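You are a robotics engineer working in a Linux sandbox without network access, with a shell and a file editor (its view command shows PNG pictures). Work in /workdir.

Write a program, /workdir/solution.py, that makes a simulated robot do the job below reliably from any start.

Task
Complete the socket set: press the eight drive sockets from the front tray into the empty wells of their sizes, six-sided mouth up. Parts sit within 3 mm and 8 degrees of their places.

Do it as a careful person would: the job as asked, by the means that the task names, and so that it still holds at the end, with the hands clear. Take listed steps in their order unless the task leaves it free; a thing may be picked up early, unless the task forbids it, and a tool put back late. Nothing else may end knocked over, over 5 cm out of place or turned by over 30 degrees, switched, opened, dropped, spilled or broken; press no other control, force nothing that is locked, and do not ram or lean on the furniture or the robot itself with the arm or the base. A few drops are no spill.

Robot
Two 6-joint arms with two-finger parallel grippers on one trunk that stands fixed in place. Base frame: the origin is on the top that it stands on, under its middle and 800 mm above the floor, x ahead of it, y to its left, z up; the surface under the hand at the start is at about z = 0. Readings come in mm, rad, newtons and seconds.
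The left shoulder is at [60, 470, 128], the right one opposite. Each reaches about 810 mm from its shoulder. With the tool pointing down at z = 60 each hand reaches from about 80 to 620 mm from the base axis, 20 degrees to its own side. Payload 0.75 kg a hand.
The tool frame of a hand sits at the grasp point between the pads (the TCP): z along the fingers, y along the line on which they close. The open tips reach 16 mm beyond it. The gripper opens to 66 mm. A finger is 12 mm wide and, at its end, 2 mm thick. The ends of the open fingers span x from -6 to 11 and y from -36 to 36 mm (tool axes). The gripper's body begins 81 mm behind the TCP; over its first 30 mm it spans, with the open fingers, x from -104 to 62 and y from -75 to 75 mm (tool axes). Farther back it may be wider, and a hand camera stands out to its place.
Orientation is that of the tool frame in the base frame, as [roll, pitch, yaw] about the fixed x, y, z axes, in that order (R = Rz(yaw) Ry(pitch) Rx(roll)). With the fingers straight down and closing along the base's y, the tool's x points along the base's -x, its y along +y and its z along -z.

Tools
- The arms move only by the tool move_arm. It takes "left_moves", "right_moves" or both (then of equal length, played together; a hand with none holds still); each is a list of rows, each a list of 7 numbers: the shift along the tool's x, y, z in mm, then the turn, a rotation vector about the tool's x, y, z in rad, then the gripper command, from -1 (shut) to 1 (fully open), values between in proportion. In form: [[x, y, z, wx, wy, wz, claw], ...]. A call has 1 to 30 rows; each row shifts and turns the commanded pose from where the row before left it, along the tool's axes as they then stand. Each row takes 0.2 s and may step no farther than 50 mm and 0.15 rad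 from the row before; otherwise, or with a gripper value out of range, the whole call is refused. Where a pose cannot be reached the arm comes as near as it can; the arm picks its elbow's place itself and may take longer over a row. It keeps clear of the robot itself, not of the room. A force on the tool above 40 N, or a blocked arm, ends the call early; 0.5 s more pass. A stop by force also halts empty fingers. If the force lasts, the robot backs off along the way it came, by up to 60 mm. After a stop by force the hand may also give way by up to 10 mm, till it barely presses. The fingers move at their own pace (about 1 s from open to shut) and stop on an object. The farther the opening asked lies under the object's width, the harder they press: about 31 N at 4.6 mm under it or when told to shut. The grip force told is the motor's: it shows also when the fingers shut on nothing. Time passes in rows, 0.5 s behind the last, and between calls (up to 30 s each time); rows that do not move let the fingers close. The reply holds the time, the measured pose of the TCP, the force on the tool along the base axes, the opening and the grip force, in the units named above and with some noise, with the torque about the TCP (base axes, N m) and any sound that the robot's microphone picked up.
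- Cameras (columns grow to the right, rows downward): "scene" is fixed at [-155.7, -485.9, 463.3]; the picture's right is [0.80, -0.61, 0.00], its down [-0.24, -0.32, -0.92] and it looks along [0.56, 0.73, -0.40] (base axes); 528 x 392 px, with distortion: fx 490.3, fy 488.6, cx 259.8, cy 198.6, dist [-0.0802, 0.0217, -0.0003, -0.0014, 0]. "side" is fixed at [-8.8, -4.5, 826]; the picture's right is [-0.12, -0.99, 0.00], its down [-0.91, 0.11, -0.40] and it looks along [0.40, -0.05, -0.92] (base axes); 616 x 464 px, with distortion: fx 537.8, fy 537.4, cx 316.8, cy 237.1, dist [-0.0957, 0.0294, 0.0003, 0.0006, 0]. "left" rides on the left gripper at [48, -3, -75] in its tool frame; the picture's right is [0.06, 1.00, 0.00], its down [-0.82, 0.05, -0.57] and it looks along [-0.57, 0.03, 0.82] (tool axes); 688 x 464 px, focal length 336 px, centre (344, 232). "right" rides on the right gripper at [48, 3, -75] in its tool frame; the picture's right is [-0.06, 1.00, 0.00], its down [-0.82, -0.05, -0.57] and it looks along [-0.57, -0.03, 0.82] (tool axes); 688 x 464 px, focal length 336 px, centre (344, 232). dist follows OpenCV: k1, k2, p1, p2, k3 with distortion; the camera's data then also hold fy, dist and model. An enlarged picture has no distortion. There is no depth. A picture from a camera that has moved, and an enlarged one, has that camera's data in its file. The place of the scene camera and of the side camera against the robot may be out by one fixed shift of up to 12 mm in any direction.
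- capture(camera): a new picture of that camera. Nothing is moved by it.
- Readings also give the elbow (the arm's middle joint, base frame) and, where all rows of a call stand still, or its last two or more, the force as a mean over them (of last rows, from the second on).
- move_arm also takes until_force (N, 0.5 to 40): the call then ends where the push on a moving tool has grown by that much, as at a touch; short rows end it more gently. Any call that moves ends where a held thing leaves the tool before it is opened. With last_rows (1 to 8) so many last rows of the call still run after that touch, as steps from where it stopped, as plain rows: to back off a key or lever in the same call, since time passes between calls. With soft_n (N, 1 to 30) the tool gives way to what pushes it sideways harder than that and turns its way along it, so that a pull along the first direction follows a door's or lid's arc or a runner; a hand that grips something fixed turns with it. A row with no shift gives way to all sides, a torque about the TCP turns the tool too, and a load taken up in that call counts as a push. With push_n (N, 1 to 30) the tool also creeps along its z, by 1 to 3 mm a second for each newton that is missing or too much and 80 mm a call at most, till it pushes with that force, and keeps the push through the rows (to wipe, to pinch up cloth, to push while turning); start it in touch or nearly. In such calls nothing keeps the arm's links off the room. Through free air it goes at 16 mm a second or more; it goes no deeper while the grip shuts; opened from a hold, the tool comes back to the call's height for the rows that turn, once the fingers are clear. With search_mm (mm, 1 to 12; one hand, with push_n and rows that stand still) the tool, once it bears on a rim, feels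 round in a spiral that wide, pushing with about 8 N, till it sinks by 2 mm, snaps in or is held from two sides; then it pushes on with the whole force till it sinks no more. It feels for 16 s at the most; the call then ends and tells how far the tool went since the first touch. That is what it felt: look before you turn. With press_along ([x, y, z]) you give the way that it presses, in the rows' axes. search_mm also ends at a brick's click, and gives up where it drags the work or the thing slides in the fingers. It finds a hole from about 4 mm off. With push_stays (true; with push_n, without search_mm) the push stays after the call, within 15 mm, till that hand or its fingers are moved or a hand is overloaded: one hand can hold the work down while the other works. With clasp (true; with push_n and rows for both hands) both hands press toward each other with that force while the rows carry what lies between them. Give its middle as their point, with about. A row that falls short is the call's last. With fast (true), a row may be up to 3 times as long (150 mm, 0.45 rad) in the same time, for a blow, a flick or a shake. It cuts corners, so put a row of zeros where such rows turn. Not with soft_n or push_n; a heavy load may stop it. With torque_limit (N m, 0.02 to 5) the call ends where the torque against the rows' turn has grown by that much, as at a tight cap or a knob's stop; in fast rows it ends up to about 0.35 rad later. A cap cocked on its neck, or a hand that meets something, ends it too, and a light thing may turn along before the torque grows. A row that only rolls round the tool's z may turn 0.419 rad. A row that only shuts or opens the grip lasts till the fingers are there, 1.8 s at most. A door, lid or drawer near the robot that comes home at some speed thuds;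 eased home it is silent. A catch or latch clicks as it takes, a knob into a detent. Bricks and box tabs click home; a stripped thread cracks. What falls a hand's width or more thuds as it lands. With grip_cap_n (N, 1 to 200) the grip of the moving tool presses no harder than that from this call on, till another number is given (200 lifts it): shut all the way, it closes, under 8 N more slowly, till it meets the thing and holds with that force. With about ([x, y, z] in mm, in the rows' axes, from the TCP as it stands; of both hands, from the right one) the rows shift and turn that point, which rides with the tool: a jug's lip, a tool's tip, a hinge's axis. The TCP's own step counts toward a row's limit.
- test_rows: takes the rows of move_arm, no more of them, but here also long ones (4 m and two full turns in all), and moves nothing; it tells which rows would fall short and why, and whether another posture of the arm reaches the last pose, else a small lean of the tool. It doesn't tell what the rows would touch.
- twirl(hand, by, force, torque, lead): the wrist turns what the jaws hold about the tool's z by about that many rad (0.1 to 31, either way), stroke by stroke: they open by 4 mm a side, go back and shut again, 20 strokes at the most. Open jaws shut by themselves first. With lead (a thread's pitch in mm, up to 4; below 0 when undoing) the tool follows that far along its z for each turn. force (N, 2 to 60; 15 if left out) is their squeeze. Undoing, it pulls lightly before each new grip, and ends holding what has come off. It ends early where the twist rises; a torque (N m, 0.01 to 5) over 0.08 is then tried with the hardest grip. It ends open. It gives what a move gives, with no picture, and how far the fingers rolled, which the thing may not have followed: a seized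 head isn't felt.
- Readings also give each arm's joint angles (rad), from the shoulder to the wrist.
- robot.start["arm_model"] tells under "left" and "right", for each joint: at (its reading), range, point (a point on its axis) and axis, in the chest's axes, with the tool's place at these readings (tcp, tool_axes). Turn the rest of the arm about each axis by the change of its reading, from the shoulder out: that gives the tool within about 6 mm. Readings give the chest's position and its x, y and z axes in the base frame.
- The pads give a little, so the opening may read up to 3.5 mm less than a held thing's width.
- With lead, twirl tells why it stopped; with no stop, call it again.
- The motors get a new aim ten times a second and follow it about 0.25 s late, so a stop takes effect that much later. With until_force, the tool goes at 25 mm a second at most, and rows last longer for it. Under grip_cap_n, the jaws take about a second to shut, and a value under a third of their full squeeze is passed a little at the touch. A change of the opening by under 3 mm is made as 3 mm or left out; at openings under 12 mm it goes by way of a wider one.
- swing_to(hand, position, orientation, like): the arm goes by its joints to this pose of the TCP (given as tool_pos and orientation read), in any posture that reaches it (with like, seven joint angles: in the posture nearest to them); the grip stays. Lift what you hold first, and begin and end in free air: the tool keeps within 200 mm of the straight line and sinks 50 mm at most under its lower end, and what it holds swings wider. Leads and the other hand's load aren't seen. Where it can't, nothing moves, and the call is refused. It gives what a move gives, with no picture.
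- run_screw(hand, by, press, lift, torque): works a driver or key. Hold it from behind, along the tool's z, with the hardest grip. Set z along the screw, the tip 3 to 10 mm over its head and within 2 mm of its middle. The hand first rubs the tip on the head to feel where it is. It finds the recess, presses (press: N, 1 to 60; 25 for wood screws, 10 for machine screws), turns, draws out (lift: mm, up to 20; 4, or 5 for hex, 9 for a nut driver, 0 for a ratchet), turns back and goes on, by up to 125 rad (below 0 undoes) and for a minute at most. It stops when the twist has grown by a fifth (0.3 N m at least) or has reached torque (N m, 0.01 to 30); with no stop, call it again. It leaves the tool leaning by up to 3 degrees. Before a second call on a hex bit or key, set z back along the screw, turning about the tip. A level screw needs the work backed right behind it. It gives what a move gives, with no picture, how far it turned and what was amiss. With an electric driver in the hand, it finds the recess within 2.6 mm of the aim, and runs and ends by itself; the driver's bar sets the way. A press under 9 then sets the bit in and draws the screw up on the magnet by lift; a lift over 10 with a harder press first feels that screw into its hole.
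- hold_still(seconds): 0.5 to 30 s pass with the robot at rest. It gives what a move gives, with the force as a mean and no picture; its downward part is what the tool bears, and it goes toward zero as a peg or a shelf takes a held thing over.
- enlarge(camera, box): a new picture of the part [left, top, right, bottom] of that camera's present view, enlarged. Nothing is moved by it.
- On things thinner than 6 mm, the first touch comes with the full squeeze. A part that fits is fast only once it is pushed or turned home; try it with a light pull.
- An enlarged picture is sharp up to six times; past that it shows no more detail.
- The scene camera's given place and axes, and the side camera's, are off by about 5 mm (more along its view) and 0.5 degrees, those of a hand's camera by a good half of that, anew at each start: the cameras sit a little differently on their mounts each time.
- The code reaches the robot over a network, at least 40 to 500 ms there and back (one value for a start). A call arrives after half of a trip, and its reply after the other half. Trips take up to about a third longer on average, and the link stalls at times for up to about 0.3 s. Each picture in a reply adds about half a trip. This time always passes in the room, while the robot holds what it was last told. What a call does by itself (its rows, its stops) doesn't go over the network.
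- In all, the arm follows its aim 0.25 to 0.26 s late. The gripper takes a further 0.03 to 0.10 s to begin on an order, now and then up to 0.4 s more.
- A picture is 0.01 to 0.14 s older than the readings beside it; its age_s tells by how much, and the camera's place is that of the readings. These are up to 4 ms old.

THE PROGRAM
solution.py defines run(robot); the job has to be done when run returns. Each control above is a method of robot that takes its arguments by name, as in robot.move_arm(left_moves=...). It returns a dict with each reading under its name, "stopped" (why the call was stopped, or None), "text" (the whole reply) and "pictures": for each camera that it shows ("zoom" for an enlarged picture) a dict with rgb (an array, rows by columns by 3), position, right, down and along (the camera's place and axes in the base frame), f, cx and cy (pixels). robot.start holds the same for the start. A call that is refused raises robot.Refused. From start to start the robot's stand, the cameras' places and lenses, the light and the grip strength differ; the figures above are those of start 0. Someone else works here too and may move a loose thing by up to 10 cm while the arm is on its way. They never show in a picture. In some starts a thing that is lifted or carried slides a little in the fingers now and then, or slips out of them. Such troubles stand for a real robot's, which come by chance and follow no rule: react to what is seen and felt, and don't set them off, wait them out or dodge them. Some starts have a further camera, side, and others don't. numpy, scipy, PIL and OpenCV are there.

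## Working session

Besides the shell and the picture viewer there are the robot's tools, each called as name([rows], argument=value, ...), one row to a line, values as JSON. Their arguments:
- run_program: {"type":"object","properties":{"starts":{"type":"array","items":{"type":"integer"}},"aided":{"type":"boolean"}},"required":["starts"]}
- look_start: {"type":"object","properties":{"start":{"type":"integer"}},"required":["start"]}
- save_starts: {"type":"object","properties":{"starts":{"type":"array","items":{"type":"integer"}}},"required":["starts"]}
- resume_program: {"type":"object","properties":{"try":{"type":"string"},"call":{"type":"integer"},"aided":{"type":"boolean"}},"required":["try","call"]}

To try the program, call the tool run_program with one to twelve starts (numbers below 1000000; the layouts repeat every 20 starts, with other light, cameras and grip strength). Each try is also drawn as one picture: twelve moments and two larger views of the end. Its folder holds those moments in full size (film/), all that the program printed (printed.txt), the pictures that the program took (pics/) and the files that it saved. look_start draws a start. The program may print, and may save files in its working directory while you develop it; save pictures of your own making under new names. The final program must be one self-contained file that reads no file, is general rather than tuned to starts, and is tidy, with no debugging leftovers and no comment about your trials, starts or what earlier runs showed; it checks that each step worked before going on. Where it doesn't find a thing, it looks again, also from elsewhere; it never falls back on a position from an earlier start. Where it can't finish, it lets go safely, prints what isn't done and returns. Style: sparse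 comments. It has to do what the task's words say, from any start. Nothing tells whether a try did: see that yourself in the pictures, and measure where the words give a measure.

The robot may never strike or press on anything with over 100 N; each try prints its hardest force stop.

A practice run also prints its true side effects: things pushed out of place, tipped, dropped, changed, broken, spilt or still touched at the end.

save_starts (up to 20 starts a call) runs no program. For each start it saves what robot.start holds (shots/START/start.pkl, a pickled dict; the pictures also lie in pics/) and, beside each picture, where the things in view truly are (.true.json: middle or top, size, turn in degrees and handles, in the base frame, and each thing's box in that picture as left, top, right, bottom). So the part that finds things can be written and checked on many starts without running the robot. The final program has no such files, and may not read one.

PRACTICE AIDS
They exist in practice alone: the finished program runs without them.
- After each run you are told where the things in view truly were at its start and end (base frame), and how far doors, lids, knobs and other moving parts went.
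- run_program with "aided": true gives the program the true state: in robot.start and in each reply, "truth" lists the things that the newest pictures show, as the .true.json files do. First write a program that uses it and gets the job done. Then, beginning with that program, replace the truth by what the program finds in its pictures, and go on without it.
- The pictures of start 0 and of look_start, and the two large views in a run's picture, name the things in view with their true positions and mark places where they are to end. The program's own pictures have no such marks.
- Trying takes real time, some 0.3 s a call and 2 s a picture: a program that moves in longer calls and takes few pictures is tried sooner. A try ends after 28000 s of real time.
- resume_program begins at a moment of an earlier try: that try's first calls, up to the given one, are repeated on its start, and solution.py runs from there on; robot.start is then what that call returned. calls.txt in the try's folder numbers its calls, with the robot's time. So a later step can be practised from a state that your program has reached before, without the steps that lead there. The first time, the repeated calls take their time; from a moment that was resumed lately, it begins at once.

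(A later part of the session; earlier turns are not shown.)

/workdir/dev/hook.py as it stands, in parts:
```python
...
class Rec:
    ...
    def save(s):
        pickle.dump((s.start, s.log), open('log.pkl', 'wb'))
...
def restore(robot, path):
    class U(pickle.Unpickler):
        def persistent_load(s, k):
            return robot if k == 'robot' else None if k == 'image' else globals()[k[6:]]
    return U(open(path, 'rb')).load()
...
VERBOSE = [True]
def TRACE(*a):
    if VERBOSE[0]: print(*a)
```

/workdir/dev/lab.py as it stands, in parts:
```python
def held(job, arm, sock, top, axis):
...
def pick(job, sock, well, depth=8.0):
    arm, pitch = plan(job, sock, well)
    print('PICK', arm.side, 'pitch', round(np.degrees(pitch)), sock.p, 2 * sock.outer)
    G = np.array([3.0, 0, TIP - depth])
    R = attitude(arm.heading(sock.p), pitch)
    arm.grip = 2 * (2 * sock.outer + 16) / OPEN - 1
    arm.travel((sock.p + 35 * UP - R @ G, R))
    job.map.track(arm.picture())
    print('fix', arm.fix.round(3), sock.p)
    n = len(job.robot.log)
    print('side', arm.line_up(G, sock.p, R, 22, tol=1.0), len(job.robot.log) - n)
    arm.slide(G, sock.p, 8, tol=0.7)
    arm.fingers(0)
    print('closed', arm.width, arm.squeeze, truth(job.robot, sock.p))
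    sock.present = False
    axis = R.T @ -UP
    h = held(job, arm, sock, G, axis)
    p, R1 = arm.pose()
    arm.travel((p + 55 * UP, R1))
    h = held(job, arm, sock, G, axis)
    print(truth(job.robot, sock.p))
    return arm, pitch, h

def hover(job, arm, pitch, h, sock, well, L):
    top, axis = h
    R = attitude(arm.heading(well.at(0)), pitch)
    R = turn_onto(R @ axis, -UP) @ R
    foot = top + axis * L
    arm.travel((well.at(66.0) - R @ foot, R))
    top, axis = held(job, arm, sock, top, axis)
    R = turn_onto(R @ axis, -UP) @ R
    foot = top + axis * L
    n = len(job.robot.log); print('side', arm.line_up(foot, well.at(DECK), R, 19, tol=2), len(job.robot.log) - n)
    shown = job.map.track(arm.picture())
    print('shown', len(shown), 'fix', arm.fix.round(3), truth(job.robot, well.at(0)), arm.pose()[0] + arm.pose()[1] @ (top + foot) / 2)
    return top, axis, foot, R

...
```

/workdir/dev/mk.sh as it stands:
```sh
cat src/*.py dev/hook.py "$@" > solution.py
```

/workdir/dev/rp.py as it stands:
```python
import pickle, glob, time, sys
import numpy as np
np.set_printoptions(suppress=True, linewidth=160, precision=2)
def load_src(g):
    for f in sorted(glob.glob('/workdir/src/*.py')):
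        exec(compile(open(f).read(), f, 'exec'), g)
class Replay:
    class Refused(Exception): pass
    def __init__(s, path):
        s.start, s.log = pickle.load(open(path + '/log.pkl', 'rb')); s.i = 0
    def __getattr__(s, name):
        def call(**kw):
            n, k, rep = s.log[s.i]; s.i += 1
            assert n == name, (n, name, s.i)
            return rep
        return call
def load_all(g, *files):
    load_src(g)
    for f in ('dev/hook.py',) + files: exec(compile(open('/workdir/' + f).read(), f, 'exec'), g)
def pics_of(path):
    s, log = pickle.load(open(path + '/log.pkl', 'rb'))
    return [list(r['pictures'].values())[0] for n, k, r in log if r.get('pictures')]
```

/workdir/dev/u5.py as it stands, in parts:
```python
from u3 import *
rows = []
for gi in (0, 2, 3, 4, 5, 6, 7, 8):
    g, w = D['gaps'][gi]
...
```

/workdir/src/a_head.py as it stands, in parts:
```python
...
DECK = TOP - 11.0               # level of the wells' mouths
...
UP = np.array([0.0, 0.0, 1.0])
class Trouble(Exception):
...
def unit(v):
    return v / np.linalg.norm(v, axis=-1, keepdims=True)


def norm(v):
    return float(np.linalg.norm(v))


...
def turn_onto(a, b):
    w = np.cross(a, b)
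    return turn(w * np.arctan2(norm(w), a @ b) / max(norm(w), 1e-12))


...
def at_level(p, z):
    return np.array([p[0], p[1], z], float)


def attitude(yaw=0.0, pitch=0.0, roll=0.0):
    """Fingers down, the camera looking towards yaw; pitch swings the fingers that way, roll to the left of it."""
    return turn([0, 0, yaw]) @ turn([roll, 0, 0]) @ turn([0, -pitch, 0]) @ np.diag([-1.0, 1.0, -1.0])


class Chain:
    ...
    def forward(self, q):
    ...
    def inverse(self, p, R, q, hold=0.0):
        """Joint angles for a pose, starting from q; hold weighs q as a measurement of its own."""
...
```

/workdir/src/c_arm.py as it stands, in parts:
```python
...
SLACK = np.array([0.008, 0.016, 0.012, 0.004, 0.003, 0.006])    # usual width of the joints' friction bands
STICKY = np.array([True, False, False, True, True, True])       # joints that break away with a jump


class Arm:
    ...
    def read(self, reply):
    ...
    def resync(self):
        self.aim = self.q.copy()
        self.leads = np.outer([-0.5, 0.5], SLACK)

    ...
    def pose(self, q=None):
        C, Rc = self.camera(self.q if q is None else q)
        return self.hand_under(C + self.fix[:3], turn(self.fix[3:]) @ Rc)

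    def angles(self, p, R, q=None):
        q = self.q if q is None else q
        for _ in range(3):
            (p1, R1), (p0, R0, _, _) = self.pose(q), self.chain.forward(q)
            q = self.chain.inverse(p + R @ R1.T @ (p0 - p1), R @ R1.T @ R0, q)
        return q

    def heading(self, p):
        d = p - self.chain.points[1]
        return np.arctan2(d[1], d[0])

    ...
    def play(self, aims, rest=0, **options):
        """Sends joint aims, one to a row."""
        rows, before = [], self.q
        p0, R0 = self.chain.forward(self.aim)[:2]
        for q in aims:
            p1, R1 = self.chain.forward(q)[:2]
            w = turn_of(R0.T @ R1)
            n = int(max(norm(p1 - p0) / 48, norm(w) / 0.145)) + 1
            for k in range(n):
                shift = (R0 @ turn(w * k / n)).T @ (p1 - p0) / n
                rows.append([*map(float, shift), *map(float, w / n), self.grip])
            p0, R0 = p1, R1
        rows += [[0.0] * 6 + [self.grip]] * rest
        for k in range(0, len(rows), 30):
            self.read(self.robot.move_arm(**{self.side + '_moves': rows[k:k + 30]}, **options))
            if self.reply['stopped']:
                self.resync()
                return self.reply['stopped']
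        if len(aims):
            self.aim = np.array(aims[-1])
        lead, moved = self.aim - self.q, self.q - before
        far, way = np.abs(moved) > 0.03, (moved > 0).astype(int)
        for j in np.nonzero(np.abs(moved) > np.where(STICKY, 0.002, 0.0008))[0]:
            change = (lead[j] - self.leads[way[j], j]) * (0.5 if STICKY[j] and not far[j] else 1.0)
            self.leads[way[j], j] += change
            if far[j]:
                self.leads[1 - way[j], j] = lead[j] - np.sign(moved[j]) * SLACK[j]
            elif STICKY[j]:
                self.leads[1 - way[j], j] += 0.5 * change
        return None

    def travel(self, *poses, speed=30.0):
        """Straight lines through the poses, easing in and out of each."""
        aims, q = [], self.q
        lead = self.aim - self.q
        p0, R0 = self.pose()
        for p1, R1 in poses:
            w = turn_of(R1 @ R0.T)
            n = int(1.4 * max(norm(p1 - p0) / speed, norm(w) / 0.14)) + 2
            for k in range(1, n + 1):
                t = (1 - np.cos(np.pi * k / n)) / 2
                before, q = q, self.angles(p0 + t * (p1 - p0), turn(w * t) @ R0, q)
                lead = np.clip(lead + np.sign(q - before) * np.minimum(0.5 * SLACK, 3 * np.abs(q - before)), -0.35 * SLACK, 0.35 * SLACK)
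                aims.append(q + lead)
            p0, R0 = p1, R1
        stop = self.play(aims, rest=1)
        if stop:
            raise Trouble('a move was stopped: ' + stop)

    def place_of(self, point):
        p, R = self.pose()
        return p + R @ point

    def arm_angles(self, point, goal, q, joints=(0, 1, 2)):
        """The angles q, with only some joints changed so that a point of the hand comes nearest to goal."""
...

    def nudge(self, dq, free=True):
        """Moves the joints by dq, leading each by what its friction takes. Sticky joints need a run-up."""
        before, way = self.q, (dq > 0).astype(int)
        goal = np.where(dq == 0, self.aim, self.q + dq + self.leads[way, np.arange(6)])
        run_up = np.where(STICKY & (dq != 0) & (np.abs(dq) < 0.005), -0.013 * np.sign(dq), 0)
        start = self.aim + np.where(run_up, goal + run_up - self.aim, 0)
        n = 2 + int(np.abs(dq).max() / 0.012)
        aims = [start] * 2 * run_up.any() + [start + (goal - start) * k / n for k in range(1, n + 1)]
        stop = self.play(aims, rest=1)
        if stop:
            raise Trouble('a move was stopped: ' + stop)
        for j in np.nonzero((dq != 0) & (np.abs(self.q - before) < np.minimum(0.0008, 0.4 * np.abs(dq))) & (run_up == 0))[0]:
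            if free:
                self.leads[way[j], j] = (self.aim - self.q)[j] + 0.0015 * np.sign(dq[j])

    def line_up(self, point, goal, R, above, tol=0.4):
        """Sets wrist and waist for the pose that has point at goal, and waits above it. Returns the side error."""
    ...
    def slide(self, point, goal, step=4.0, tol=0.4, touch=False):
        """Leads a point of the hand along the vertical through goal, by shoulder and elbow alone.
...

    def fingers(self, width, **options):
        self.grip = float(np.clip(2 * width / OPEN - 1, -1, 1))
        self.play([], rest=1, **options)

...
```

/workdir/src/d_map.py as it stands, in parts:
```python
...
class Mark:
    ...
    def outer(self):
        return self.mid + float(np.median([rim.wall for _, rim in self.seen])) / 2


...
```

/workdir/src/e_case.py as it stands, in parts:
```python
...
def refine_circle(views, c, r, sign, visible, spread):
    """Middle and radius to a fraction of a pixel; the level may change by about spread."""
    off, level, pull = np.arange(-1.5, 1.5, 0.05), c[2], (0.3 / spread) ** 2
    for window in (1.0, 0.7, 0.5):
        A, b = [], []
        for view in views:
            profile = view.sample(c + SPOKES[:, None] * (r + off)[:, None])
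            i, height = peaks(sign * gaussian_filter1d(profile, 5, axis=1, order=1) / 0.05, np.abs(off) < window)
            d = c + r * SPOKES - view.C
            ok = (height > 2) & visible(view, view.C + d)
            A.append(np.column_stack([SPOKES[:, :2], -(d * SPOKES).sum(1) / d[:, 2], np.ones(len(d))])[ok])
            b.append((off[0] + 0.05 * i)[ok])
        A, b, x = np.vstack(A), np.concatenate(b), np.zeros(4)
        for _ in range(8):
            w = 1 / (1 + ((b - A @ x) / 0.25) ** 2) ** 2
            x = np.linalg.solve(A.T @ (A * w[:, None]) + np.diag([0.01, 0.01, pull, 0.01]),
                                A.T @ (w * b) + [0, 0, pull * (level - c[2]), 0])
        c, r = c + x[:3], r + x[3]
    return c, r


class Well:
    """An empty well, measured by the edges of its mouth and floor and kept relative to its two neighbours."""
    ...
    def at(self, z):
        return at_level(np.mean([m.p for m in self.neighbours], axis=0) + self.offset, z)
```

```bash
cd /workdir && head -60 runs/015_start0/printed.txt | cut -c1-170
```

```text
PICK left pitch 0 [330.28 150.41  34.69] 19.732388689544262
fix [ 0.08  0.03 -0.02 -0.    0.    0.  ] [330.3  150.47  34.65]
Traceback (most recent call last):
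  File "solution.py", line 1026, in run
    arm, pitch, h = pick(job, sock, well)
                    ~~~~^^^^^^^^^^^^^^^^^
  File "solution.py", line 986, in pick
    print('side', arm.line_up(G, sock.p, R, 22, tol=1.0), len(job.robot.log) - n)
                  ~~~~~~~~~~~^^^^^^^^^^^^^^^^^^^^^^^^^^^
  File "solution.py", line 487, in line_up
    self.nudge(self.arm_angles(point, goal + above * UP, self.q + dq) - self.q)
    ~~~~~~~~~~^^^^^^^^^^^^^^^^^^^^^^^^^^^^^^^^^^^^^^^^^^^^^^^^^^^^^^^^^^^^^^^^^
  File "solution.py", line 472, in nudge
    aims = [start] * 2 * run_up.any() + [start + (goal - start) * k / n for k in range(1, n + 1)]
           ~~~~~~~~~~~~^~~~~~~~~~~~~~
TypeError: can't multiply sequence by non-int of type 'numpy.bool'
```

```bash
cd /workdir && sed -i 's/aims = \[start\] \* 2 \* run_up.any() + /aims = [start] * (2 if run_up.any() else 0) + /' src/c_arm.py && cat > dev/fake.py <<'EOF'
from rp import *
class Fake:
    """Kinematics and friction only."""
    def __init__(s, g, job):
        s.g, s.log, s.rng = g, [], np.random.default_rng(1)
        s.st = {a.side: dict(arm=a, aim=a.aim.copy(), q=a.q.copy(), pose=a.chain.forward(a.aim)[:2]) for a in job.arms}
    def move_arm(s, **kw):
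        g = s.g; rep = dict(stopped=None, text='')
        for side, st in s.st.items():
            ch = st['arm'].chain
            for row in kw.get(side + '_moves', []):
                assert np.linalg.norm(row[:3]) <= 50 and np.linalg.norm(row[3:6]) <= 0.15
                p, R = st['pose']; st['pose'] = p + R @ row[:3], R @ g['turn'](row[3:6])
                st['aim'] = ch.inverse(*st['pose'], st['aim'])
                lead = (st['aim'] - st['q']) * 1e3 - [2, -2, -3, -7, 4, 0]
                edge = np.array([6.5, 10, 6, 5, 5, 4]); land = np.array([4, 10, 6, 1, 1, 2]) + s.rng.normal(size=6) * [1.5, .3, .3, 2, 2, 1]
                st['q'] = np.where(np.abs(lead) > edge, st['q'] + (lead - np.sign(lead) * land) * 1e-3, st['q'])
            p, R = ch.forward(st['q'])[:2]
            rep.update({side + '_tool_pos': p.round(1), side + '_orientation': g['Rotation'].from_matrix(R).as_euler('xyz').round(3), side + '_joint angles': np.insert(st['q'], 2, 0).round(3),
                        side + '_grip_width': 20, side + '_finger_force': 30, side + '_wrist_force': [0, 0, 0]})
        s.log.append(('move_arm', kw, rep)); return rep
EOF
cat > dev/u11.py <<'EOF'
from fake import *
load_all(globals())
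job = restore(None, 'runs/010_start0/wells.job'); robot = Fake(globals(), job)
for a in job.arms: a.robot = robot; a.leads = np.outer([-0.5, 0.5], SLACK)
arm = job.arms[0]; w = job.wells[2]; foot = np.array([1, 0, 35.]); R = attitude(arm.heading(w.at(0)))
arm.travel((w.at(66) - R @ foot, R))
for k in range(4):
    VERBOSE[0] = k == 0
    n = len(robot.log); side = arm.line_up(foot, w.at(27) + k, R, 16); n1 = len(robot.log)
    arm.slide(foot, w.at(30) + k, 4, touch=True); print(arm.slide(foot, w.at(22) + k, 1.5, touch=True), side, n1 - n, len(robot.log) - n1, arm.place_of(foot) - w.at(0) - k)
    arm.slide(foot, at_level(arm.place_of(foot), 43), 8, tol=1.5)
EOF
python dev/u11.py; sh dev/mk.sh dev/lab.py dev/exp6.py
```

```text
      z 39.3 out -0.12 drop -4.0 got -4.0 [0 0 0] [-4.  8. -9. -5. -1.  0.]
      z 35.4 out -0.09 drop -4.0 got -3.9 [0 0 0] [-3.  8. -8. -5. -1.  0.]
      z 31.3 out 0.05 drop -4.0 got -4.1 [0 0 0] [-3.  8. -9. -5. -1.  0.]
      z 30.0 out -0.09 drop -1.3 got -1.3 [0 0 0] [-3.  8. -8. -5. -1.  0.]
      z 28.6 out 0.06 drop -1.5 got -1.4 [0 0 0] [-3.  8. -9. -5. -1.  0.]
      z 27.5 out -0.40 drop -1.5 got -1.1 [0 0 0] [-4.  8. -9. -5. -1.  0.]
      z 26.0 out -0.03 drop -1.5 got -1.5 [0 0 0] [-3.  8.  3. -5. -1.  0.]
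      z 24.7 out -0.22 drop -1.5 got -1.3 [0 0 0] [-4.  8. -8. -5. -1.  0.]
      z 23.1 out 0.05 drop -1.5 got -1.6 [0 0 0] [-3.  8. -8. -5. -1.  0.]
      z 22.1 out 0.09 drop -1.1 got -1.0 [0 0 0] [-4.  8. -8. -5. -1.  0.]
True 0.034874728065698225 2 10 [-0.08  0.04 22.12]
      z 29.4 out 0.07 drop 8.0 got 7.3 [0 0 0] [ -3. -13.   3.  -5.  -1.   0.]
      z 38.0 out -0.17 drop 8.0 got 8.5 [0 0 0] [ -3. -12.   3.  -5.  -1.   0.]
      z 43.0 out 0.04 drop 5.0 got 5.0 [0 0 0] [ -3. -12.   3.  -5.  -1.   0.]
True -0.4000572943823081 3 10 [-0.36 -0.33 21.57]
True 0.2499507350594895 1 9 [ 0.1   0.18 22.39]
True 0.5457741045780672 5 9 [ 0.37  0.4  22.23]
```

resume_program(try="010_start0", call=73, aided=true)

```text
start 0: the program crashed; ended at 765 s after 437 calls; force stops 0; side effects: socket38in is still touched; picture: runs/016_start0/film.png
truly, at the start (base frame, mm): three-eighths drive socket middle [311.0, 108.0, 23.0], turned -90.0 degrees; three-eighths drive socket middle [310.0, -64.0, 23.0], turned -90.0 degrees; three-eighths drive socket middle [310.0, 22.0, 23.0], turned 83.0 degrees; three-eighths drive socket middle [329.0, 151.0, 21.0], turned 83.0 degrees; three-eighths drive socket middle [310.0, -150.0, 21.0], turned 78.0 degrees; three-eighths drive socket middle [328.0, -21.0, 21.0], turned 87.0 degrees; quarter drive socket middle [329.0, 65.0, 20.0], turned 80.0 degrees; quarter drive socket middle [320.0, -116.0, 20.0], turned -9.0 degrees; small ratchet reversing lever middle [401.0, 144.0, 36.0], turned to -24.0 degrees (shut -24.0, open 24.0); small ratchet release button middle [402.0, 163.0, 36.0], slid to -0.0 (shut 0.0, open 2.0); small ratchet middle [402.0, 102.0, 30.0], turned -90.0 degrees; quarter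 drive socket middle [342.0, -218.0, 26.0], turned 153.0 degrees; quarter drive socket middle [309.0, -218.0, 26.0], turned -12.0 degrees; quarter drive socket middle [294.0, -218.0, 26.0], turned 159.0 degrees; quarter drive socket middle [360.0, -218.0, 26.0], turned 87.0 degrees; quarter drive socket middle [324.0, 220.0, 26.0], turned 90.0 degrees
truly, at the end (base frame, mm): three-eighths drive socket middle [311.0, 108.0, 23.0], turned -90.0 degrees; three-eighths drive socket middle [310.0, -64.0, 23.0], turned -90.0 degrees; three-eighths drive socket middle [310.0, 22.0, 23.0], turned 83.0 degrees; three-eighths drive socket middle [508.0, 176.0, 63.0], turned 100.0 degrees; three-eighths drive socket middle [310.0, -150.0, 21.0], turned 78.0 degrees; three-eighths drive socket middle [328.0, -21.0, 21.0], turned 87.0 degrees; quarter drive socket middle [329.0, 65.0, 20.0], turned 80.0 degrees; quarter drive socket middle [320.0, -116.0, 20.0], turned -9.0 degrees; large ratchet release button middle [471.0, 166.0, 36.0], slid to -0.0 (shut 0.0, open 2.0); three-eighths drive socket middle [512.0, 198.0, 25.0], turned -111.0 degrees; three-eighths drive socket middle [510.0, 150.0, 25.0], turned -97.0 degrees; large ratchet reversing lever middle [469.0, 142.0, 36.0], turned to -24.0 degrees (shut -24.0, open 24.0); three-eighths drive socket middle [508.0, 216.0, 25.0], turned -116.0 degrees; three-eighths drive socket middle [510.0, 125.0, 23.0], turned -61.0 degrees; three-eighths drive socket middle [468.0, 217.0, 25.0], turned 129.0 degrees; quarter drive deep socket middle [596.0, 177.0, 32.0], turned -90.0 degrees
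truly, parts that move: small ratchet reversing lever turns from -24 (shut) to 24 (open) degrees: -24 at the start, -24 to -24 on the way, -24 at the end; small ratchet release button slides from 0 (shut) to 2 (open) mm: -0 at the start, -0 to -0 on the way, -0 at the end; large ratchet release button slides from 0 (shut) to 2 (open) mm: -0 at the start, -0 to -0 on the way, -0 at the end; large ratchet reversing lever turns from -24 (shut) to 24 (open) degrees: -24 at the start, -24 to -24 on the way, -24 at the end
p -1.3 got -3.7 [-7.2  5.4 -1.3] [  0.   1.  -0. -11.  -8.   8.]
      z 21.5 out -0.71 drop 1.5 got 1.9 [ 4.7 -4.9 -1.7] [ -1. -25.  -2.  -9.  -4.   4.]
      z 23.6 out -0.63 drop 0.5 got 2.1 [ 8.8 -5.6 -1.2] [ -1. -20.  -7.  -8.   1.   4.]
      z 23.4 out -0.61 drop -1.5 got -0.3 [-3.9  1.3  0.2] [-1.  4. -7. -9.  2.  4.]
PECK [1. 0.] False at [ 1.52 -0.31 23.36] tilt [-0.1 -0.1] calls 7 40 35 [-3.9  1.3  0.2]
held top [3.8  0.42 7.97] axis [-0.8  0.1] e 0.011 cover 0.72 width 18.4 30.8
PECK [0. 1.] False at [-2.35  0.72 31.06] tilt [-0.  -0.3] calls 5 8 4 [-6.2  3.  -1.3]
held top [3.81 0.41 7.9 ] axis [-1.2 -0.4] e 0.014 cover 0.73 width 18.4 31.3
PECK [-1.  0.] False at [-1.72  1.   42.32] tilt [ 0.9 -0.8] calls 3 3 6 [ 2.3 -1.7 -0.9]
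held top [3.82 0.41 7.89] axis [-1.1 -0.5] e 0.012 cover 0.74 width 18.4 30.8
PECK [ 0. -1.] False at [ 1.64 -2.7  38.3 ] tilt [ 1.  -1.1] calls 3 3 4 [-0.9  1.4  0.8]
held top [3.8  0.41 7.95] axis [-1.  -0.2] e 0.012 cover 0.72 width 18.4 30.9
PECK [2. 0.] False at [ 2.82 -0.9  44.  ] tilt [ 1.4 -0.9] calls 4 3 8 [-2.   1.2  0. ]
held top [3.81 0.42 7.92] axis [-1.2 -0. ] e 0.013 cover 0.80 width 18.4 30.7
PECK [0. 2.] False at [-1.13  1.61 28.61] tilt [-0.2  0.3] calls 8 11 15 [-7.9  4.8  5.2]
held top [3.77 0.4  9.89] axis [ 0.7 -0. ] e 0.009 cover 0.72 width 18.4 31.0
PECK [1. 1.] False at [ 0.3   0.03 26.67] tilt [0.1 0.2] calls 5 4 10 [-7.1  4.6  2.1]
held top [3.77 0.41 9.92] axis [0.4 0.1] e 0.010 cover 0.70 width 18.4 30.6
PECK [ 1. -1.] False at [ 0.6  -1.06 26.98] tilt [0.2 0.5] calls 4 9 7 [-5.7  5.2  2.1]
held top [3.76 0.4  9.9 ] axis [0.6 0.1] e 0.010 cover 0.70 width 18.4 30.8
PECK [-1.  1.] False at [ 0.26  0.95 26.62] tilt [0.2 0.1] calls 3 7 6 [-2.1  1.3  1.8]
held top [3.75 0.41 9.9 ] axis [0.6 0. ] e 0.008 cover 0.70 width 18.4 30.5
PECK [-1. -1.] False at [-0.14 -0.96 26.31] tilt [ 0.1 -0. ] calls 3 3 3 [0.6 0.3 3.9]
held top [3.73 0.41 9.85] axis [ 1.5 -0.1] e 0.011 cover 0.73 width 18.4 31.2
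PECK [-2.  0.] False at [-1.31  0.87 20.75] tilt [-0.6  0.4] calls 3 40 40 [-1.3  0.7 15. ]
no held rim
Traceback (most recent call last):
  File "solution.py", line 1030, in run
    top, axis = held(job, arm, sock, top, axis)
    ^^^^^^^^^
TypeError: cannot unpack non-iterable NoneType object
```

```bash
cd /workdir && head -44 runs/016_start0/printed.txt | cut -c1-170
```

```text
PICK left pitch 0 [330.28 150.41  34.69] 19.732388689544262
fix [ 0.1   0.1  -0.03 -0.    0.    0.  ] [330.19 150.53  34.67]
side 0.7414893130609559 2
      z 48.8 out 0.31 drop -8.0 got -7.6 [-3.2  3.  -1.2] [  4.  11. -13.   1.   6.   0.]
      z 41.3 out 0.09 drop -8.0 got -7.5 [-3.5  4.4 -0.4] [  4.  12. -14.   2.   4.  -1.]
      z 34.6 out -0.28 drop -6.7 got -6.8 [-3.   4.4  1.1] [  3.  11. -12.   2.   3.  -3.]
closed 18.4 30.9 {'centre': [329.0, 150.0, 21.0], 'size': [21.0, 21.0, 27.0], 'yaw': 83.0, 'tilt': 0, 'foot_top_z': [8.0, 35.0]}
held top [3.74 0.43 8.02] axis [-0.3 -0.1] e 0.021 cover 0.89 width 18.4 30.9
held top [3.72 0.44 8.02] axis [-0.2 -0. ] e 0.022 cover 0.81 width 18.4 31.3
{'centre': [326.0, 153.0, 71.0], 'size': [21.0, 21.0, 27.0], 'yaw': 83.0, 'tilt': 1, 'foot_top_z': [58.0, 85.0]}
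held top [3.78 0.43 7.99] axis [-0.5  0.3] e 0.014 cover 0.84 width 18.4 30.5
side -0.39981029243218386 1
shown 2 fix [ 0.02 -0.01 -0.04 -0.   -0.    0.  ] {'centre': [511.0, 174.0, 55.0], 'size': [21.0, 21.0, 27.0], 'yaw': 100.0, 'tilt': 1, 'foot_top_z': [41.0, 69.0]} [513.1
held top [3.82 0.42 7.99] axis [ 0.2 -0. ] e 0.008 cover 0.69 width 18.4 30.7
      z 43.1 out -0.58 drop -4.0 got -1.5 [-1.2  0.5  0.4] [-3.  8. -6. -5.  3.  3.]
      z 37.4 out 1.11 drop -4.0 got -5.7 [-4.6  3.3 -1.2] [-3.  5. -5. -6. -1.  3.]
      z 35.0 out 1.52 drop -1.2 got -2.3 [-8.7  4.9 -1.7] [ -2.   5. -11.  -6.  -3.   3.]
      z 33.8 out -2.47 drop -1.2 got -1.2 [-2.8  2.   0.4] [-2. -1. -1. -6. -2.  2.]
      z 31.0 out 0.52 drop -1.2 got -2.8 [ 8.6 -5.6  0.2] [ -3. -23.   5.  -6.  -2.   3.]
      z 30.8 out 1.20 drop -1.0 got -0.3 [-7.5  4.6 -1. ] [-1.  3. -6. -7. -3.  5.]
      z 30.8 out 0.68 drop -0.4 got 0.1 [-4.8  2.6 -1.2] [-1.  3. -5. -8. -3.  5.]
      z 30.3 out -0.29 drop -1.5 got -0.5 [-4.2  2.2 -0.8] [-1.  8. -9. -8.  2.  5.]
      z 26.8 out 1.17 drop -1.5 got -3.5 [-8.   5.4 -1. ] [-1.  4. -9. -8. -2.  5.]
      z 27.3 out -0.12 drop -0.4 got 0.5 [-9.   6.2 -0.7] [-1.  4. -6. -8. -6.  5.]
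      z 26.9 out -0.91 drop -1.5 got -0.4 [-5.3  2.9  0.2] [-1.  5. -5. -7. -4.  5.]
      z 27.2 out 0.38 drop -0.4 got 0.4 [ 2.3 -1.8 -1.4] [ -0. -21.   9.  -8. -10.   5.]
      z 27.2 out -1.51 drop -1.5 got 0.0 [-6.3  3.8 -1. ] [-1.  8. -9. -9. -2.  6.]
PECK [0. 0.] False at [ 1.7  -0.14 27.25] tilt [ 0.1 -0.4] calls 3 6 7 [-6.3  3.8 -1. ]
held top [3.8  0.42 7.98] axis [0.  0.1] e 0.011 cover 0.69 width 18.4 30.9
      z 36.9 out -2.37 drop -1.2 got -1.1 [ 4.  -3.   0.6] [-3. -3.  3. -6.  1.  1.]
      z 32.4 out 0.46 drop -1.2 got -4.4 [ 1.3 -0.8  1.8] [-3.  7.  5. -6. -0.  1.]
      z 28.0 out 1.26 drop -2.4 got -4.5 [-2.9  1.6  0.7] [-3.  5. -2. -6. -1.  1.]
      z 27.9 out 1.29 drop 0.6 got -0.1 [-3.5  2.1 -0.6] [-3.  6. -3. -6. -1.  1.]
      z 27.7 out 1.25 drop 0.6 got -0.2 [-2.9  1.8  0.1] [-3.  6. -3. -6. -0.  1.]
      z 27.5 out 0.66 drop 0.7 got -0.2 [-0.8  0.8  0.4] [-3.  6. -4. -6.  3.  1.]
      z 26.6 out 1.18 drop 2.5 got -0.8 [-1.2  0.7  3.8] [-2.  8.  1. -6.  1.  1.]
      z 26.6 out 1.08 drop 1.0 got -0.0 [-6.6  4.6  1.4] [-2.  5.  3. -7. -4.  1.]
      z 25.1 out 0.04 drop 1.0 got -1.5 [-0.9  0.5 -0.2] [-2.  5. -6. -6.  7.  2.]
      z 24.9 out 0.28 drop 4.0 got -0.2 [ 0.1 -0.5  1.7] [-2.  4. -3. -7.  6.  2.]
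      z 24.6 out 0.32 drop 4.0 got -0.3 [ 1.7 -0.8  0.6] [-2.  5. -4. -7.  6.  2.]
      z 24.4 out 0.43 drop 4.0 got -0.2 [ 0.1 -1.3  0.2] [-2.  5. -4. -7.  6.  2.]
      z 24.1 out 0.65 drop 4.0 got -0.3 [ 1.1 -1.1  0.9] [-2.  5. -5. -6.  6.  2.]
      z 23.9 out 0.63 drop 4.0 got -0.3 [ 0.2 -0.8  0.3] [-2.  5. -4. -6.  6.  2.]
      z 23.7 out 0.68 drop 4.0 got -0.2 [ 0.9 -0.1  1.2] [-2.  6. -5. -6.  6.  2.]
```

```bash
cd /workdir && cat > dev/exp7.py <<'EOF'
def raw(arm, d, n=3, rest=1, **kw):
    R = arm.chain.forward(arm.q)[1]
    rows = [[*map(float, R.T @ np.array(d) / n), 0, 0, 0, arm.grip]] * n + [[0.0] * 6 + [arm.grip]] * rest
    arm.read(arm.robot.move_arm(**{arm.side + '_moves': rows}, **kw))
def run(robot):
    robot = Rec(robot)
    try:
        job = restore(robot, '/workdir/runs/012_start0/above.job')
        sock = min(job.map.marks, key=lambda m: norm(m.p[:2] - [329, 150]))
        well = min(job.wells, key=lambda w: norm(w.at(0)[:2] - [511, 175]))
        arm, L = job.arms[0], 27.0
        arm.leads = np.outer([-0.5, 0.5], SLACK)
        arm.read(robot.start)
        top, axis = np.array([2.5, 0.4, 11.4]), np.array([0, 0, 1.])
        import io, contextlib
        def where(tag):
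            nonlocal top, axis
            with contextlib.redirect_stdout(io.StringIO()):
                top, axis = held(job, arm, sock, top, axis) or (top, axis)
            p, R = arm.pose(); f = p + R @ (top + L * axis); a = R @ axis
            print(tag, 'foot', (f - well.at(0)).round(1), 'at deck', (f + a * (27 - f[2]) / a[2] - well.at(0))[:2].round(1), 'top', top.round(1), 'F', arm.force)
        where('start')
        for level in (19, 24):
            for k in range(25):
                if arm.place_of(top + L * axis)[2] > level - 1: break
                raw(arm, [0, 0, 2.5])
            where('level')
            for d in ([1, 0], [-1, 0], [0, 1], [0, -1]):
                d = np.array([*d, 0.0])
                raw(arm, 4 * d); where('%s 4' % d[:2])
                raw(arm, 3 * d); where('%s 7' % d[:2])
                raw(arm, -7 * d)
    finally:
        robot.save()
EOF
sh dev/mk.sh dev/lab.py dev/exp7.py; tail -6 runs/013_start0/calls.txt
```

```text
103 232.2 s move_arm
104 250.6 s move_arm
105 250.7 s enlarge
106 251.1 s capture
107 253.3 s move_arm
108 253.4 s capture
```

resume_program(try="013_start0", call=104, aided=true)

```text
start 0: the program ran to its end; ended at 311 s after 55 calls; force stops 0; side effects: socket38in is still touched; picture: runs/017_start0/film.png
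truly, at the start (base frame, mm): three-eighths drive socket middle [311.0, 108.0, 23.0], turned -90.0 degrees; three-eighths drive socket middle [310.0, -64.0, 23.0], turned -90.0 degrees; three-eighths drive socket middle [310.0, 22.0, 23.0], turned 83.0 degrees; three-eighths drive socket middle [329.0, 151.0, 21.0], turned 83.0 degrees; three-eighths drive socket middle [310.0, -150.0, 21.0], turned 78.0 degrees; three-eighths drive socket middle [328.0, -21.0, 21.0], turned 87.0 degrees; quarter drive socket middle [329.0, 65.0, 20.0], turned 80.0 degrees; quarter drive socket middle [320.0, -116.0, 20.0], turned -9.0 degrees; small ratchet reversing lever middle [401.0, 144.0, 36.0], turned to -24.0 degrees (shut -24.0, open 24.0); small ratchet release button middle [402.0, 163.0, 36.0], slid to -0.0 (shut 0.0, open 2.0); small ratchet middle [402.0, 102.0, 30.0], turned -90.0 degrees; quarter drive socket middle [342.0, -218.0, 26.0], turned 153.0 degrees; quarter drive socket middle [309.0, -218.0, 26.0], turned -12.0 degrees; quarter drive socket middle [294.0, -218.0, 26.0], turned 159.0 degrees; quarter drive socket middle [360.0, -218.0, 26.0], turned 87.0 degrees; quarter drive socket middle [324.0, 220.0, 26.0], turned 90.0 degrees
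truly, at the end (base frame, mm): three-eighths drive socket middle [311.0, 108.0, 23.0], turned -90.0 degrees; three-eighths drive socket middle [310.0, -64.0, 23.0], turned -90.0 degrees; three-eighths drive socket middle [310.0, 22.0, 23.0], turned 83.0 degrees; three-eighths drive socket middle [512.0, 173.0, 41.0], turned 101.0 degrees; three-eighths drive socket middle [310.0, -150.0, 21.0], turned 78.0 degrees; three-eighths drive socket middle [328.0, -21.0, 21.0], turned 87.0 degrees; quarter drive socket middle [329.0, 65.0, 20.0], turned 80.0 degrees; quarter drive socket middle [320.0, -116.0, 20.0], turned -9.0 degrees; three-eighths drive socket middle [511.0, 150.0, 25.0], turned -99.0 degrees; three-eighths drive socket middle [512.0, 198.0, 25.0], turned -111.0 degrees; large ratchet release button middle [471.0, 166.0, 36.0], slid to -0.0 (shut 0.0, open 2.0); large ratchet reversing lever middle [469.0, 142.0, 36.0], turned to -24.0 degrees (shut -24.0, open 24.0); three-eighths drive socket middle [508.0, 216.0, 25.0], turned -116.0 degrees; three-eighths drive socket middle [510.0, 125.0, 23.0], turned -61.0 degrees; three-eighths drive socket middle [468.0, 217.0, 25.0], turned 129.0 degrees; quarter drive deep socket middle [596.0, 163.0, 31.0], turned -90.0 degrees
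truly, parts that move: small ratchet reversing lever turns from -24 (shut) to 24 (open) degrees: -24 at the start, -24 to -24 on the way, -24 at the end; small ratchet release button slides from 0 (shut) to 2 (open) mm: -0 at the start, -0 to -0 on the way, -0 at the end; large ratchet release button slides from 0 (shut) to 2 (open) mm: -0 at the start, -0 to -0 on the way, -0 at the end; large ratchet reversing lever turns from -24 (shut) to 24 (open) degrees: -24 at the start, -24 to -24 on the way, -24 at the end
start foot [ 1.8 -0.4 10.6] at deck [ 1.7 -0.4] top [ 2.4  0.4 11.4] F [-7.7  5.   8.8]
level foot [ 0.6  0.7 20.8] at deck [0.3 0.9] top [ 2.5  0.4 11.4] F [-4.   2.9 -4.1]
[1. 0.] 4 foot [ 1.9 -1.  26.2] at deck [ 1.9 -1. ] top [ 2.5  0.4 11.4] F [-9.5  6.  -1.8]
[1. 0.] 7 foot [ 1.7 -0.8 26.5] at deck [ 1.7 -0.8] top [ 2.5  0.4 11.4] F [-11.9   6.8  -0.7]
[-1.  0.] 4 foot [ 1.   0.5 18.5] at deck [0.4 0.8] top [ 2.5  0.4 11.4] F [12.7 -6.9 -0.5]
[-1.  0.] 7 foot [-0.5  1.3 19.3] at deck [-1.1  1.6] top [ 2.5  0.4 11.4] F [13.5 -6.6 -0.6]
[0. 1.] 4 foot [-0.3  0.1 25.9] at deck [-0.4  0.2] top [ 2.5  0.4 11.4] F [ 5.9 -4.5  6. ]
[0. 1.] 7 foot [-0.3  2.1 23.8] at deck [-0.5  2.3] top [ 2.5  0.4 11.4] F [ 4.8 -4.5  1.4]
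[ 0. -1.] 4 foot [ 0.3 -0.3 27.2] at deck [ 0.3 -0.3] top [ 2.5  0.4 11.4] F [-11.3   7.   -1. ]
[ 0. -1.] 7 foot [ 2.2 -1.7 26.6] at deck [ 2.2 -1.7] top [ 2.5  0.4 11.4] F [-9.8  8.9 -0.6]
level foot [ 1.8 -1.6 26.5] at deck [ 1.8 -1.6] top [ 2.5  0.4 11.3] F [ 6.3 -4.3  5.3]
[1. 0.] 4 foot [ 1.8 -1.7 27. ] at deck [ 1.8 -1.7] top [ 2.5  0.4 11.3] F [-10.1   7.2  -1.4]
[1. 0.] 7 foot [ 2.2 -1.4 27. ] at deck [ 2.2 -1.4] top [ 2.5  0.4 11.3] F [-10.7   8.1  -0.8]
[-1.  0.] 4 foot [ 0.6 -1.  26.5] at deck [ 0.6 -1. ] top [ 2.5  0.4 11.2] F [10.1 -5.8  4.1]
[-1.  0.] 7 foot [-2.3  1.5 22.8] at deck [-2.4  1.6] top [ 2.5  0.4 11.2] F [10.5 -5.3  0.7]
[0. 1.] 4 foot [-1.8  0.7 26.9] at deck [-1.9  0.7] top [ 2.5  0.4 11.2] F [ 2.3 -2.2  2.1]
[0. 1.] 7 foot [-2.1  2.5 23.6] at deck [-2.1  2.6] top [ 2.5  0.4 11.2] F [ 6.9 -5.   0.5]
[ 0. -1.] 4 foot [-1.1 -0.  27.4] at deck [-1.1 -0. ] top [ 2.5  0.4 11.2] F [-11.1   7.8  -0.5]
[ 0. -1.] 7 foot [ 2.  -1.7 27.5] at deck [ 2.  -1.7] top [ 2.6  0.4 11.2] F [-10.4   9.3  -0.8]
```

```bash
cd /workdir && python - <<'EOF'
s = open('src/c_arm.py').read()
a, b = s.index('        lead, moved = self.aim - self.q'), s.index('    def travel(')
s = s[:a] + '''        return None

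''' + s[b:]
s = s.replace("        rows, before = [], self.q\n", "        rows = []\n")
a, b = s.index('    def nudge('), s.index('    def fingers(')
s = s[:a] + '''    def push(self, dq, rows=2):
        """Moves the joints' aims on by dq."""
        self.play([self.aim + dq * k / rows for k in range(1, rows + 1)], rest=1)

    def hop(self, dq):
        """Moves joints that stick and slip by about dq; short hops take a run-up."""
        way, every = (dq > 0).astype(int), np.arange(6)
        goal = np.where(dq == 0, self.aim, self.q + dq + self.leads[way, every])
        short = (dq != 0) & (np.abs(dq) < 0.006)
        start = np.where(short, goal - 0.02 * np.sign(dq), self.aim)
        n = 2 + int(np.abs(dq).max() / 0.015)
        self.play([start] * (3 if short.any() else 0) + [start + (goal - start) * k / n for k in range(1, n + 1)], rest=1)
        self.leads[way, every] += np.where(dq == 0, 0, 0.6 * (self.aim - self.q - self.leads[way, every]))

    def side_error(self, point, goal):
        return (self.arm_angles(point, goal, self.q) - self.q)[0] * norm((goal - self.chain.points[0])[:2])

    def line_up(self, point, goal, R=None, tol=0.4):
        """Sets the wrist (if R is given) and the waist as they must be when point is at goal."""
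        if R is not None:
            final = self.angles(goal - R @ point, R)
            for k in range(6):
                dq = np.where(np.abs(final - self.q) > np.array([9, 9, 9, 0.008, 0.008, 0.05]) * (1 + k / 5), final - self.q, 0)
                if not dq.any():
                    break
                self.hop(dq)
        for k in range(14):
            side = self.side_error(point, goal)
            if abs(side) < tol * (1 + k / 8):
                break
            self.hop(np.eye(6)[0] * side / norm((goal - self.chain.points[0])[:2]))

    def slide(self, point, goal, step=4.0, feel=None):
        """Leads a point of the hand along the vertical through goal, by shoulder and elbow alone.

        Neither joint turns back on the way, so their friction stays the same. With feel (N) it ends at a touch.
        Tells whether the point arrived."""
        p = self.place_of(point)
        way = np.sign(goal[2] - p[2])
        ways = np.sign(self.arm_angles(point, p + 5 * way * UP, self.q, (1, 2)) - self.q)
        free = []
        for _ in range(60):
            left = (goal[2] - p[2]) * way
            if left < 0.6:
                return True
            level = p[2] + way * min(step, left)
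            dq = self.arm_angles(point, at_level(goal, level), self.q, (1, 2)) - self.q
            if dq[2] * ways[2] < 0:
                dq = (self.arm_angles(point, at_level(p, level), self.q, (1,)) - self.q)
            dq = np.where(dq * ways > 0, np.clip(dq, -0.03, 0.03), 0)
            self.push(dq)
            before, p = p, self.place_of(point)
            TRACE('      z %.1f out %.2f side %.2f' % (p[2], (goal - p)[:2] @ unit((goal - self.chain.points[0])[:2]), self.side_error(point, goal)), self.force, (1e3 * (self.aim - self.q)).round())
            if feel and self.force[2] - self.weight > feel and (p[2] - before[2]) * way < 0.6 * min(step, left):
                return False
        return False

''' + s[b:]
s = s.replace('''            if self.reply['stopped']:
                self.resync()
                return self.reply['stopped']''', '''            if self.reply['stopped']:
                self.resync()
                raise Trouble('a move was stopped: ' + self.reply['stopped'])''')
s = s.replace('''        stop = self.play(aims, rest=1)
        if stop:
            raise Trouble('a move was stopped: ' + stop)
''', '''        self.play(aims, rest=1)
        self.leads = (self.aim - self.q) / 2 + np.outer([-0.5, 0.5], SLACK)
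''').replace("            self.aim = np.array(aims[-1])\n        return None\n", "            self.aim = np.array(aims[-1])\n")
s = s.replace("STICKY = np.array([True, False, False, True, True, True])       # joints that break away with a jump\n", "")
open('src/c_arm.py', 'w').write(s)
s = open('dev/lab.py').read()
a, b = s.index("    n = len(job.robot.log)\n    print('side'"), s.index("    arm.fingers(0)")
s = s[:a] + '''    arm.line_up(G, sock.p, R, tol=1.0)
    arm.slide(G, sock.p, 7)
''' + s[b:]
a = s.index("    n = len(job.robot.log); print('side'"); b = s.index("    shown = job.map")
s = s[:a] + "    arm.line_up(foot, well.at(DECK), R, tol=1.5)\n    arm.slide(foot, well.at(46), 6)\n" + s[b:]
s = s.replace("sock.p + 35 * UP - R @ G", "sock.p + 38 * UP - R @ G")
open('dev/lab.py', 'w').write(s)
EOF
cat > dev/exp6.py <<'EOF'
def quiet(f, *a):
    import io, contextlib
    with contextlib.redirect_stdout(io.StringIO()): return f(*a)
def run(robot):
    robot = Rec(robot)
    try:
        job = restore(robot, '/workdir/runs/010_start0/wells.job')
        for a in job.arms: a.leads = np.outer([-0.5, 0.5], SLACK); a.weight = 0.0
        sock = min(job.map.marks, key=lambda m: norm(m.p[:2] - [329, 150]))
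        well = min(job.wells, key=lambda w: norm(w.at(0)[:2] - [511, 175]))
        L = 27.0
        arm, pitch, h = pick(job, sock, well)
        top, axis, foot, R = hover(job, arm, pitch, h, sock, well, L)
        for k, off in enumerate([(0, 0), (1, 0), (0, 1), (-1, 0), (0, -1), (2, 0), (0, 2), (1, 1), (1, -1), (-1, 1), (2, 2), (-2, 2), (3, 0), (0, 3), (-2, 0), (2, -1), (1, 2)]):
            off = np.array([*off, 0.0]); n = len(robot.log)
            arm.travel((well.at(62.0) + off - R @ foot, R))
            top, axis = quiet(held, job, arm, sock, top, axis) or (top, axis)
            R = turn_onto(R @ axis, -UP) @ R; foot = top + axis * L
            arm.line_up(foot, well.at(DECK) + off, R, tol=0.5); n1 = len(robot.log)
            arm.slide(foot, well.at(44) + off, 5)
            arm.line_up(foot, well.at(DECK) + off, tol=0.5)
            arm.slide(foot, well.at(30) + off, 4, feel=4); n2 = len(robot.log)
            ok = arm.slide(foot, well.at(22) + off, 2, feel=4)
            t2, a2 = quiet(held, job, arm, sock, top, axis) or (top, axis)
            print('PECK', off[:2], ok, 'at', (arm.place_of(t2 + L * a2) - well.at(0)).round(1), 'top', t2[2].round(1), 'tilt', np.degrees((arm.pose()[1] @ a2)[:2]).round(1), 'calls', n1 - n, n2 - n1, len(robot.log) - n2, arm.force[2])
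            VERBOSE[0] = k < 1
            arm.slide(foot, at_level(arm.place_of(foot), 43), 6)
    finally:
        robot.save()
EOF
cat > dev/u11.py <<'EOF'
from fake import *
load_all(globals())
job = restore(None, 'runs/010_start0/wells.job'); robot = Fake(globals(), job)
for a in job.arms: a.robot = robot; a.leads = np.outer([-0.5, 0.5], SLACK); a.weight = 0
arm = job.arms[0]; w = job.wells[2]; foot = np.array([1, 0, 35.]); R = attitude(arm.heading(w.at(0)))
arm.travel((w.at(62) - R @ foot, R))
arm.line_up(foot, w.at(27), R); print(len(robot.log))
arm.slide(foot, w.at(30), 4); arm.slide(foot, w.at(22), 2, 4); arm.slide(foot, w.at(43), 6)
EOF
python dev/u11.py; sh dev/mk.sh dev/lab.py dev/exp6.py
```

```text
9
      z 58.9 out -22.75 side -0.14 [0 0 0] [-2.  8. -9. -9.  2.  0.]
      z 54.8 out -22.26 side -0.19 [0 0 0] [-2.  8. -9. -9.  2.  0.]
      z 51.0 out -21.74 side -0.13 [0 0 0] [-2.  8. -9. -9.  2.  0.]
      z 47.2 out -21.32 side -0.14 [0 0 0] [-2.  8. -9. -9.  3.  0.]
      z 43.3 out -20.72 side -0.13 [0 0 0] [-2.  8. -9. -9.  3.  0.]
      z 39.2 out -20.03 side -0.15 [0 0 0] [-2.  8. -9. -9.  2.  0.]
      z 35.0 out -19.39 side -0.18 [0 0 0] [-2.  7. -9. -9.  2.  0.]
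      z 31.3 out -18.71 side -0.10 [0 0 0] [-2.  8. -9. -9.  2.  0.]
      z 30.2 out -18.53 side -0.14 [0 0 0] [-2.  8. -9. -9.  2.  0.]
      z 28.1 out -18.13 side -0.07 [0 0 0] [-2.  8. -9. -9.  2.  0.]
      z 26.3 out -17.81 side -0.09 [0 0 0] [-2.  8. -9. -9.  2.  0.]
      z 24.2 out -17.43 side -0.14 [0 0 0] [-2.  7. -9. -9.  2.  0.]
      z 22.5 out -17.11 side -0.15 [0 0 0] [-2.  8. -9. -9.  2.  0.]
      z 22.5 out -13.09 side -0.18 [0 0 0] [ -2. -12.   2.  -9.   3.   0.]
      z 30.4 out -8.04 side -0.15 [0 0 0] [ -2. -12.   3.  -9.   2.   0.]
      z 37.3 out -2.33 side -0.17 [0 0 0] [ -2. -12.   2.  -9.   3.   0.]
      z 43.5 out -0.12 side -0.16 [0 0 0] [ -2. -11.   3.  -9.   2.   0.]
```

```bash
cd /workdir && python - <<'EOF'
s = open('src/c_arm.py').read()
s = s.replace('''    def line_up(self''', '''    def outward(self, p):
        return at_level(unit((p - self.chain.points[0])[:2]), 0)

    def above(self, point, goal, R, height):
        """The pose from which shoulder and elbow alone lower point to goal, with the hand then at R."""
        final = self.angles(goal - R @ point, R)
        return self.pose(self.arm_angles(point, goal + height * UP - 2 * self.outward(goal), final, (1, 2)))

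    def line_up(self''')
s = s.replace('''        for k in range(14):
            side = self.side_error''', '''        for _ in range(8):
            p = self.place_of(point)
            beyond = (p - goal) @ self.outward(goal)
            if beyond < 0.5 + 0.08 * (p[2] - goal[2]):
                break
            dq = self.arm_angles(point, p - (beyond + 1) * self.outward(goal), self.q, (1, 2)) - self.q
            self.push(dq + 0.3 * SLACK * np.sign(dq))
        for k in range(14):
            side = self.side_error''')
s = s.replace("(goal - p)[:2] @ unit((goal - self.chain.points[0])[:2])", "(goal - p) @ self.outward(goal)")
open('src/c_arm.py', 'w').write(s)
s = open('dev/lab.py').read()
s = s.replace("arm.travel((sock.p + 38 * UP - R @ G, R))", "arm.travel(arm.above(G, sock.p, R, 36))")
s = s.replace("    arm.travel((well.at(66.0) - R @ foot, R))", "    arm.travel(arm.above(foot, well.at(DECK), R, 36))")
open('dev/lab.py', 'w').write(s)
EOF
sed -i 's/arm.travel((well.at(62.0) + off - R @ foot, R))/arm.travel(arm.above(foot, well.at(DECK) + off, R, 34))/' dev/exp6.py
sed -i 's/arm.travel((w.at(62) - R @ foot, R))/arm.travel(arm.above(foot, w.at(27), R, 35))/' dev/u11.py
python dev/u11.py; sh dev/mk.sh dev/lab.py dev/exp6.py
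```

```text
5
      z 57.8 out -0.09 side -0.45 [0 0 0] [-3.  8. -9. -9.  7. -0.]
      z 54.1 out -0.14 side -0.42 [0 0 0] [-3.  8. -8. -9.  7. -0.]
      z 49.9 out 0.12 side -0.41 [0 0 0] [-3.  8. -9. -9.  7. -0.]
      z 45.8 out -0.01 side -0.41 [0 0 0] [-3.  8. -9. -8.  8. -0.]
      z 41.8 out 0.03 side -0.39 [0 0 0] [-3.  8. -9. -8.  7. -0.]
      z 37.8 out 0.05 side -0.44 [0 0 0] [-3.  8. -9. -9.  7. -0.]
      z 33.7 out -0.03 side -0.44 [0 0 0] [-3.  8. -9. -9.  7. -0.]
      z 30.1 out -0.04 side -0.39 [0 0 0] [-3.  8. -9. -8.  7. -0.]
      z 28.6 out -0.12 side -0.35 [0 0 0] [-3.  9. -9. -8.  8. -0.]
      z 26.2 out 0.10 side -0.39 [0 0 0] [-3.  8. -9. -8.  8. -0.]
      z 23.9 out 0.11 side -0.41 [0 0 0] [-3.  8. -9. -8.  7. -0.]
      z 22.2 out -0.03 side -0.39 [0 0 0] [-3.  8. -9. -8.  7. -0.]
      z 22.2 out -0.03 side -0.43 [0 0 0] [-3. -6. -4. -8.  7. -0.]
      z 26.4 out -0.88 side -0.42 [0 0 0] [ -3. -12.   1.  -8.   8.  -0.]
      z 33.0 out -0.42 side -0.47 [0 0 0] [ -3. -12.   2.  -9.   7.  -0.]
      z 39.2 out 0.02 side -0.47 [0 0 0] [ -3. -11.   2.  -9.   7.  -0.]
      z 42.8 out -0.03 side -0.41 [0 0 0] [ -3. -12.   2.  -8.   7.  -0.]
```

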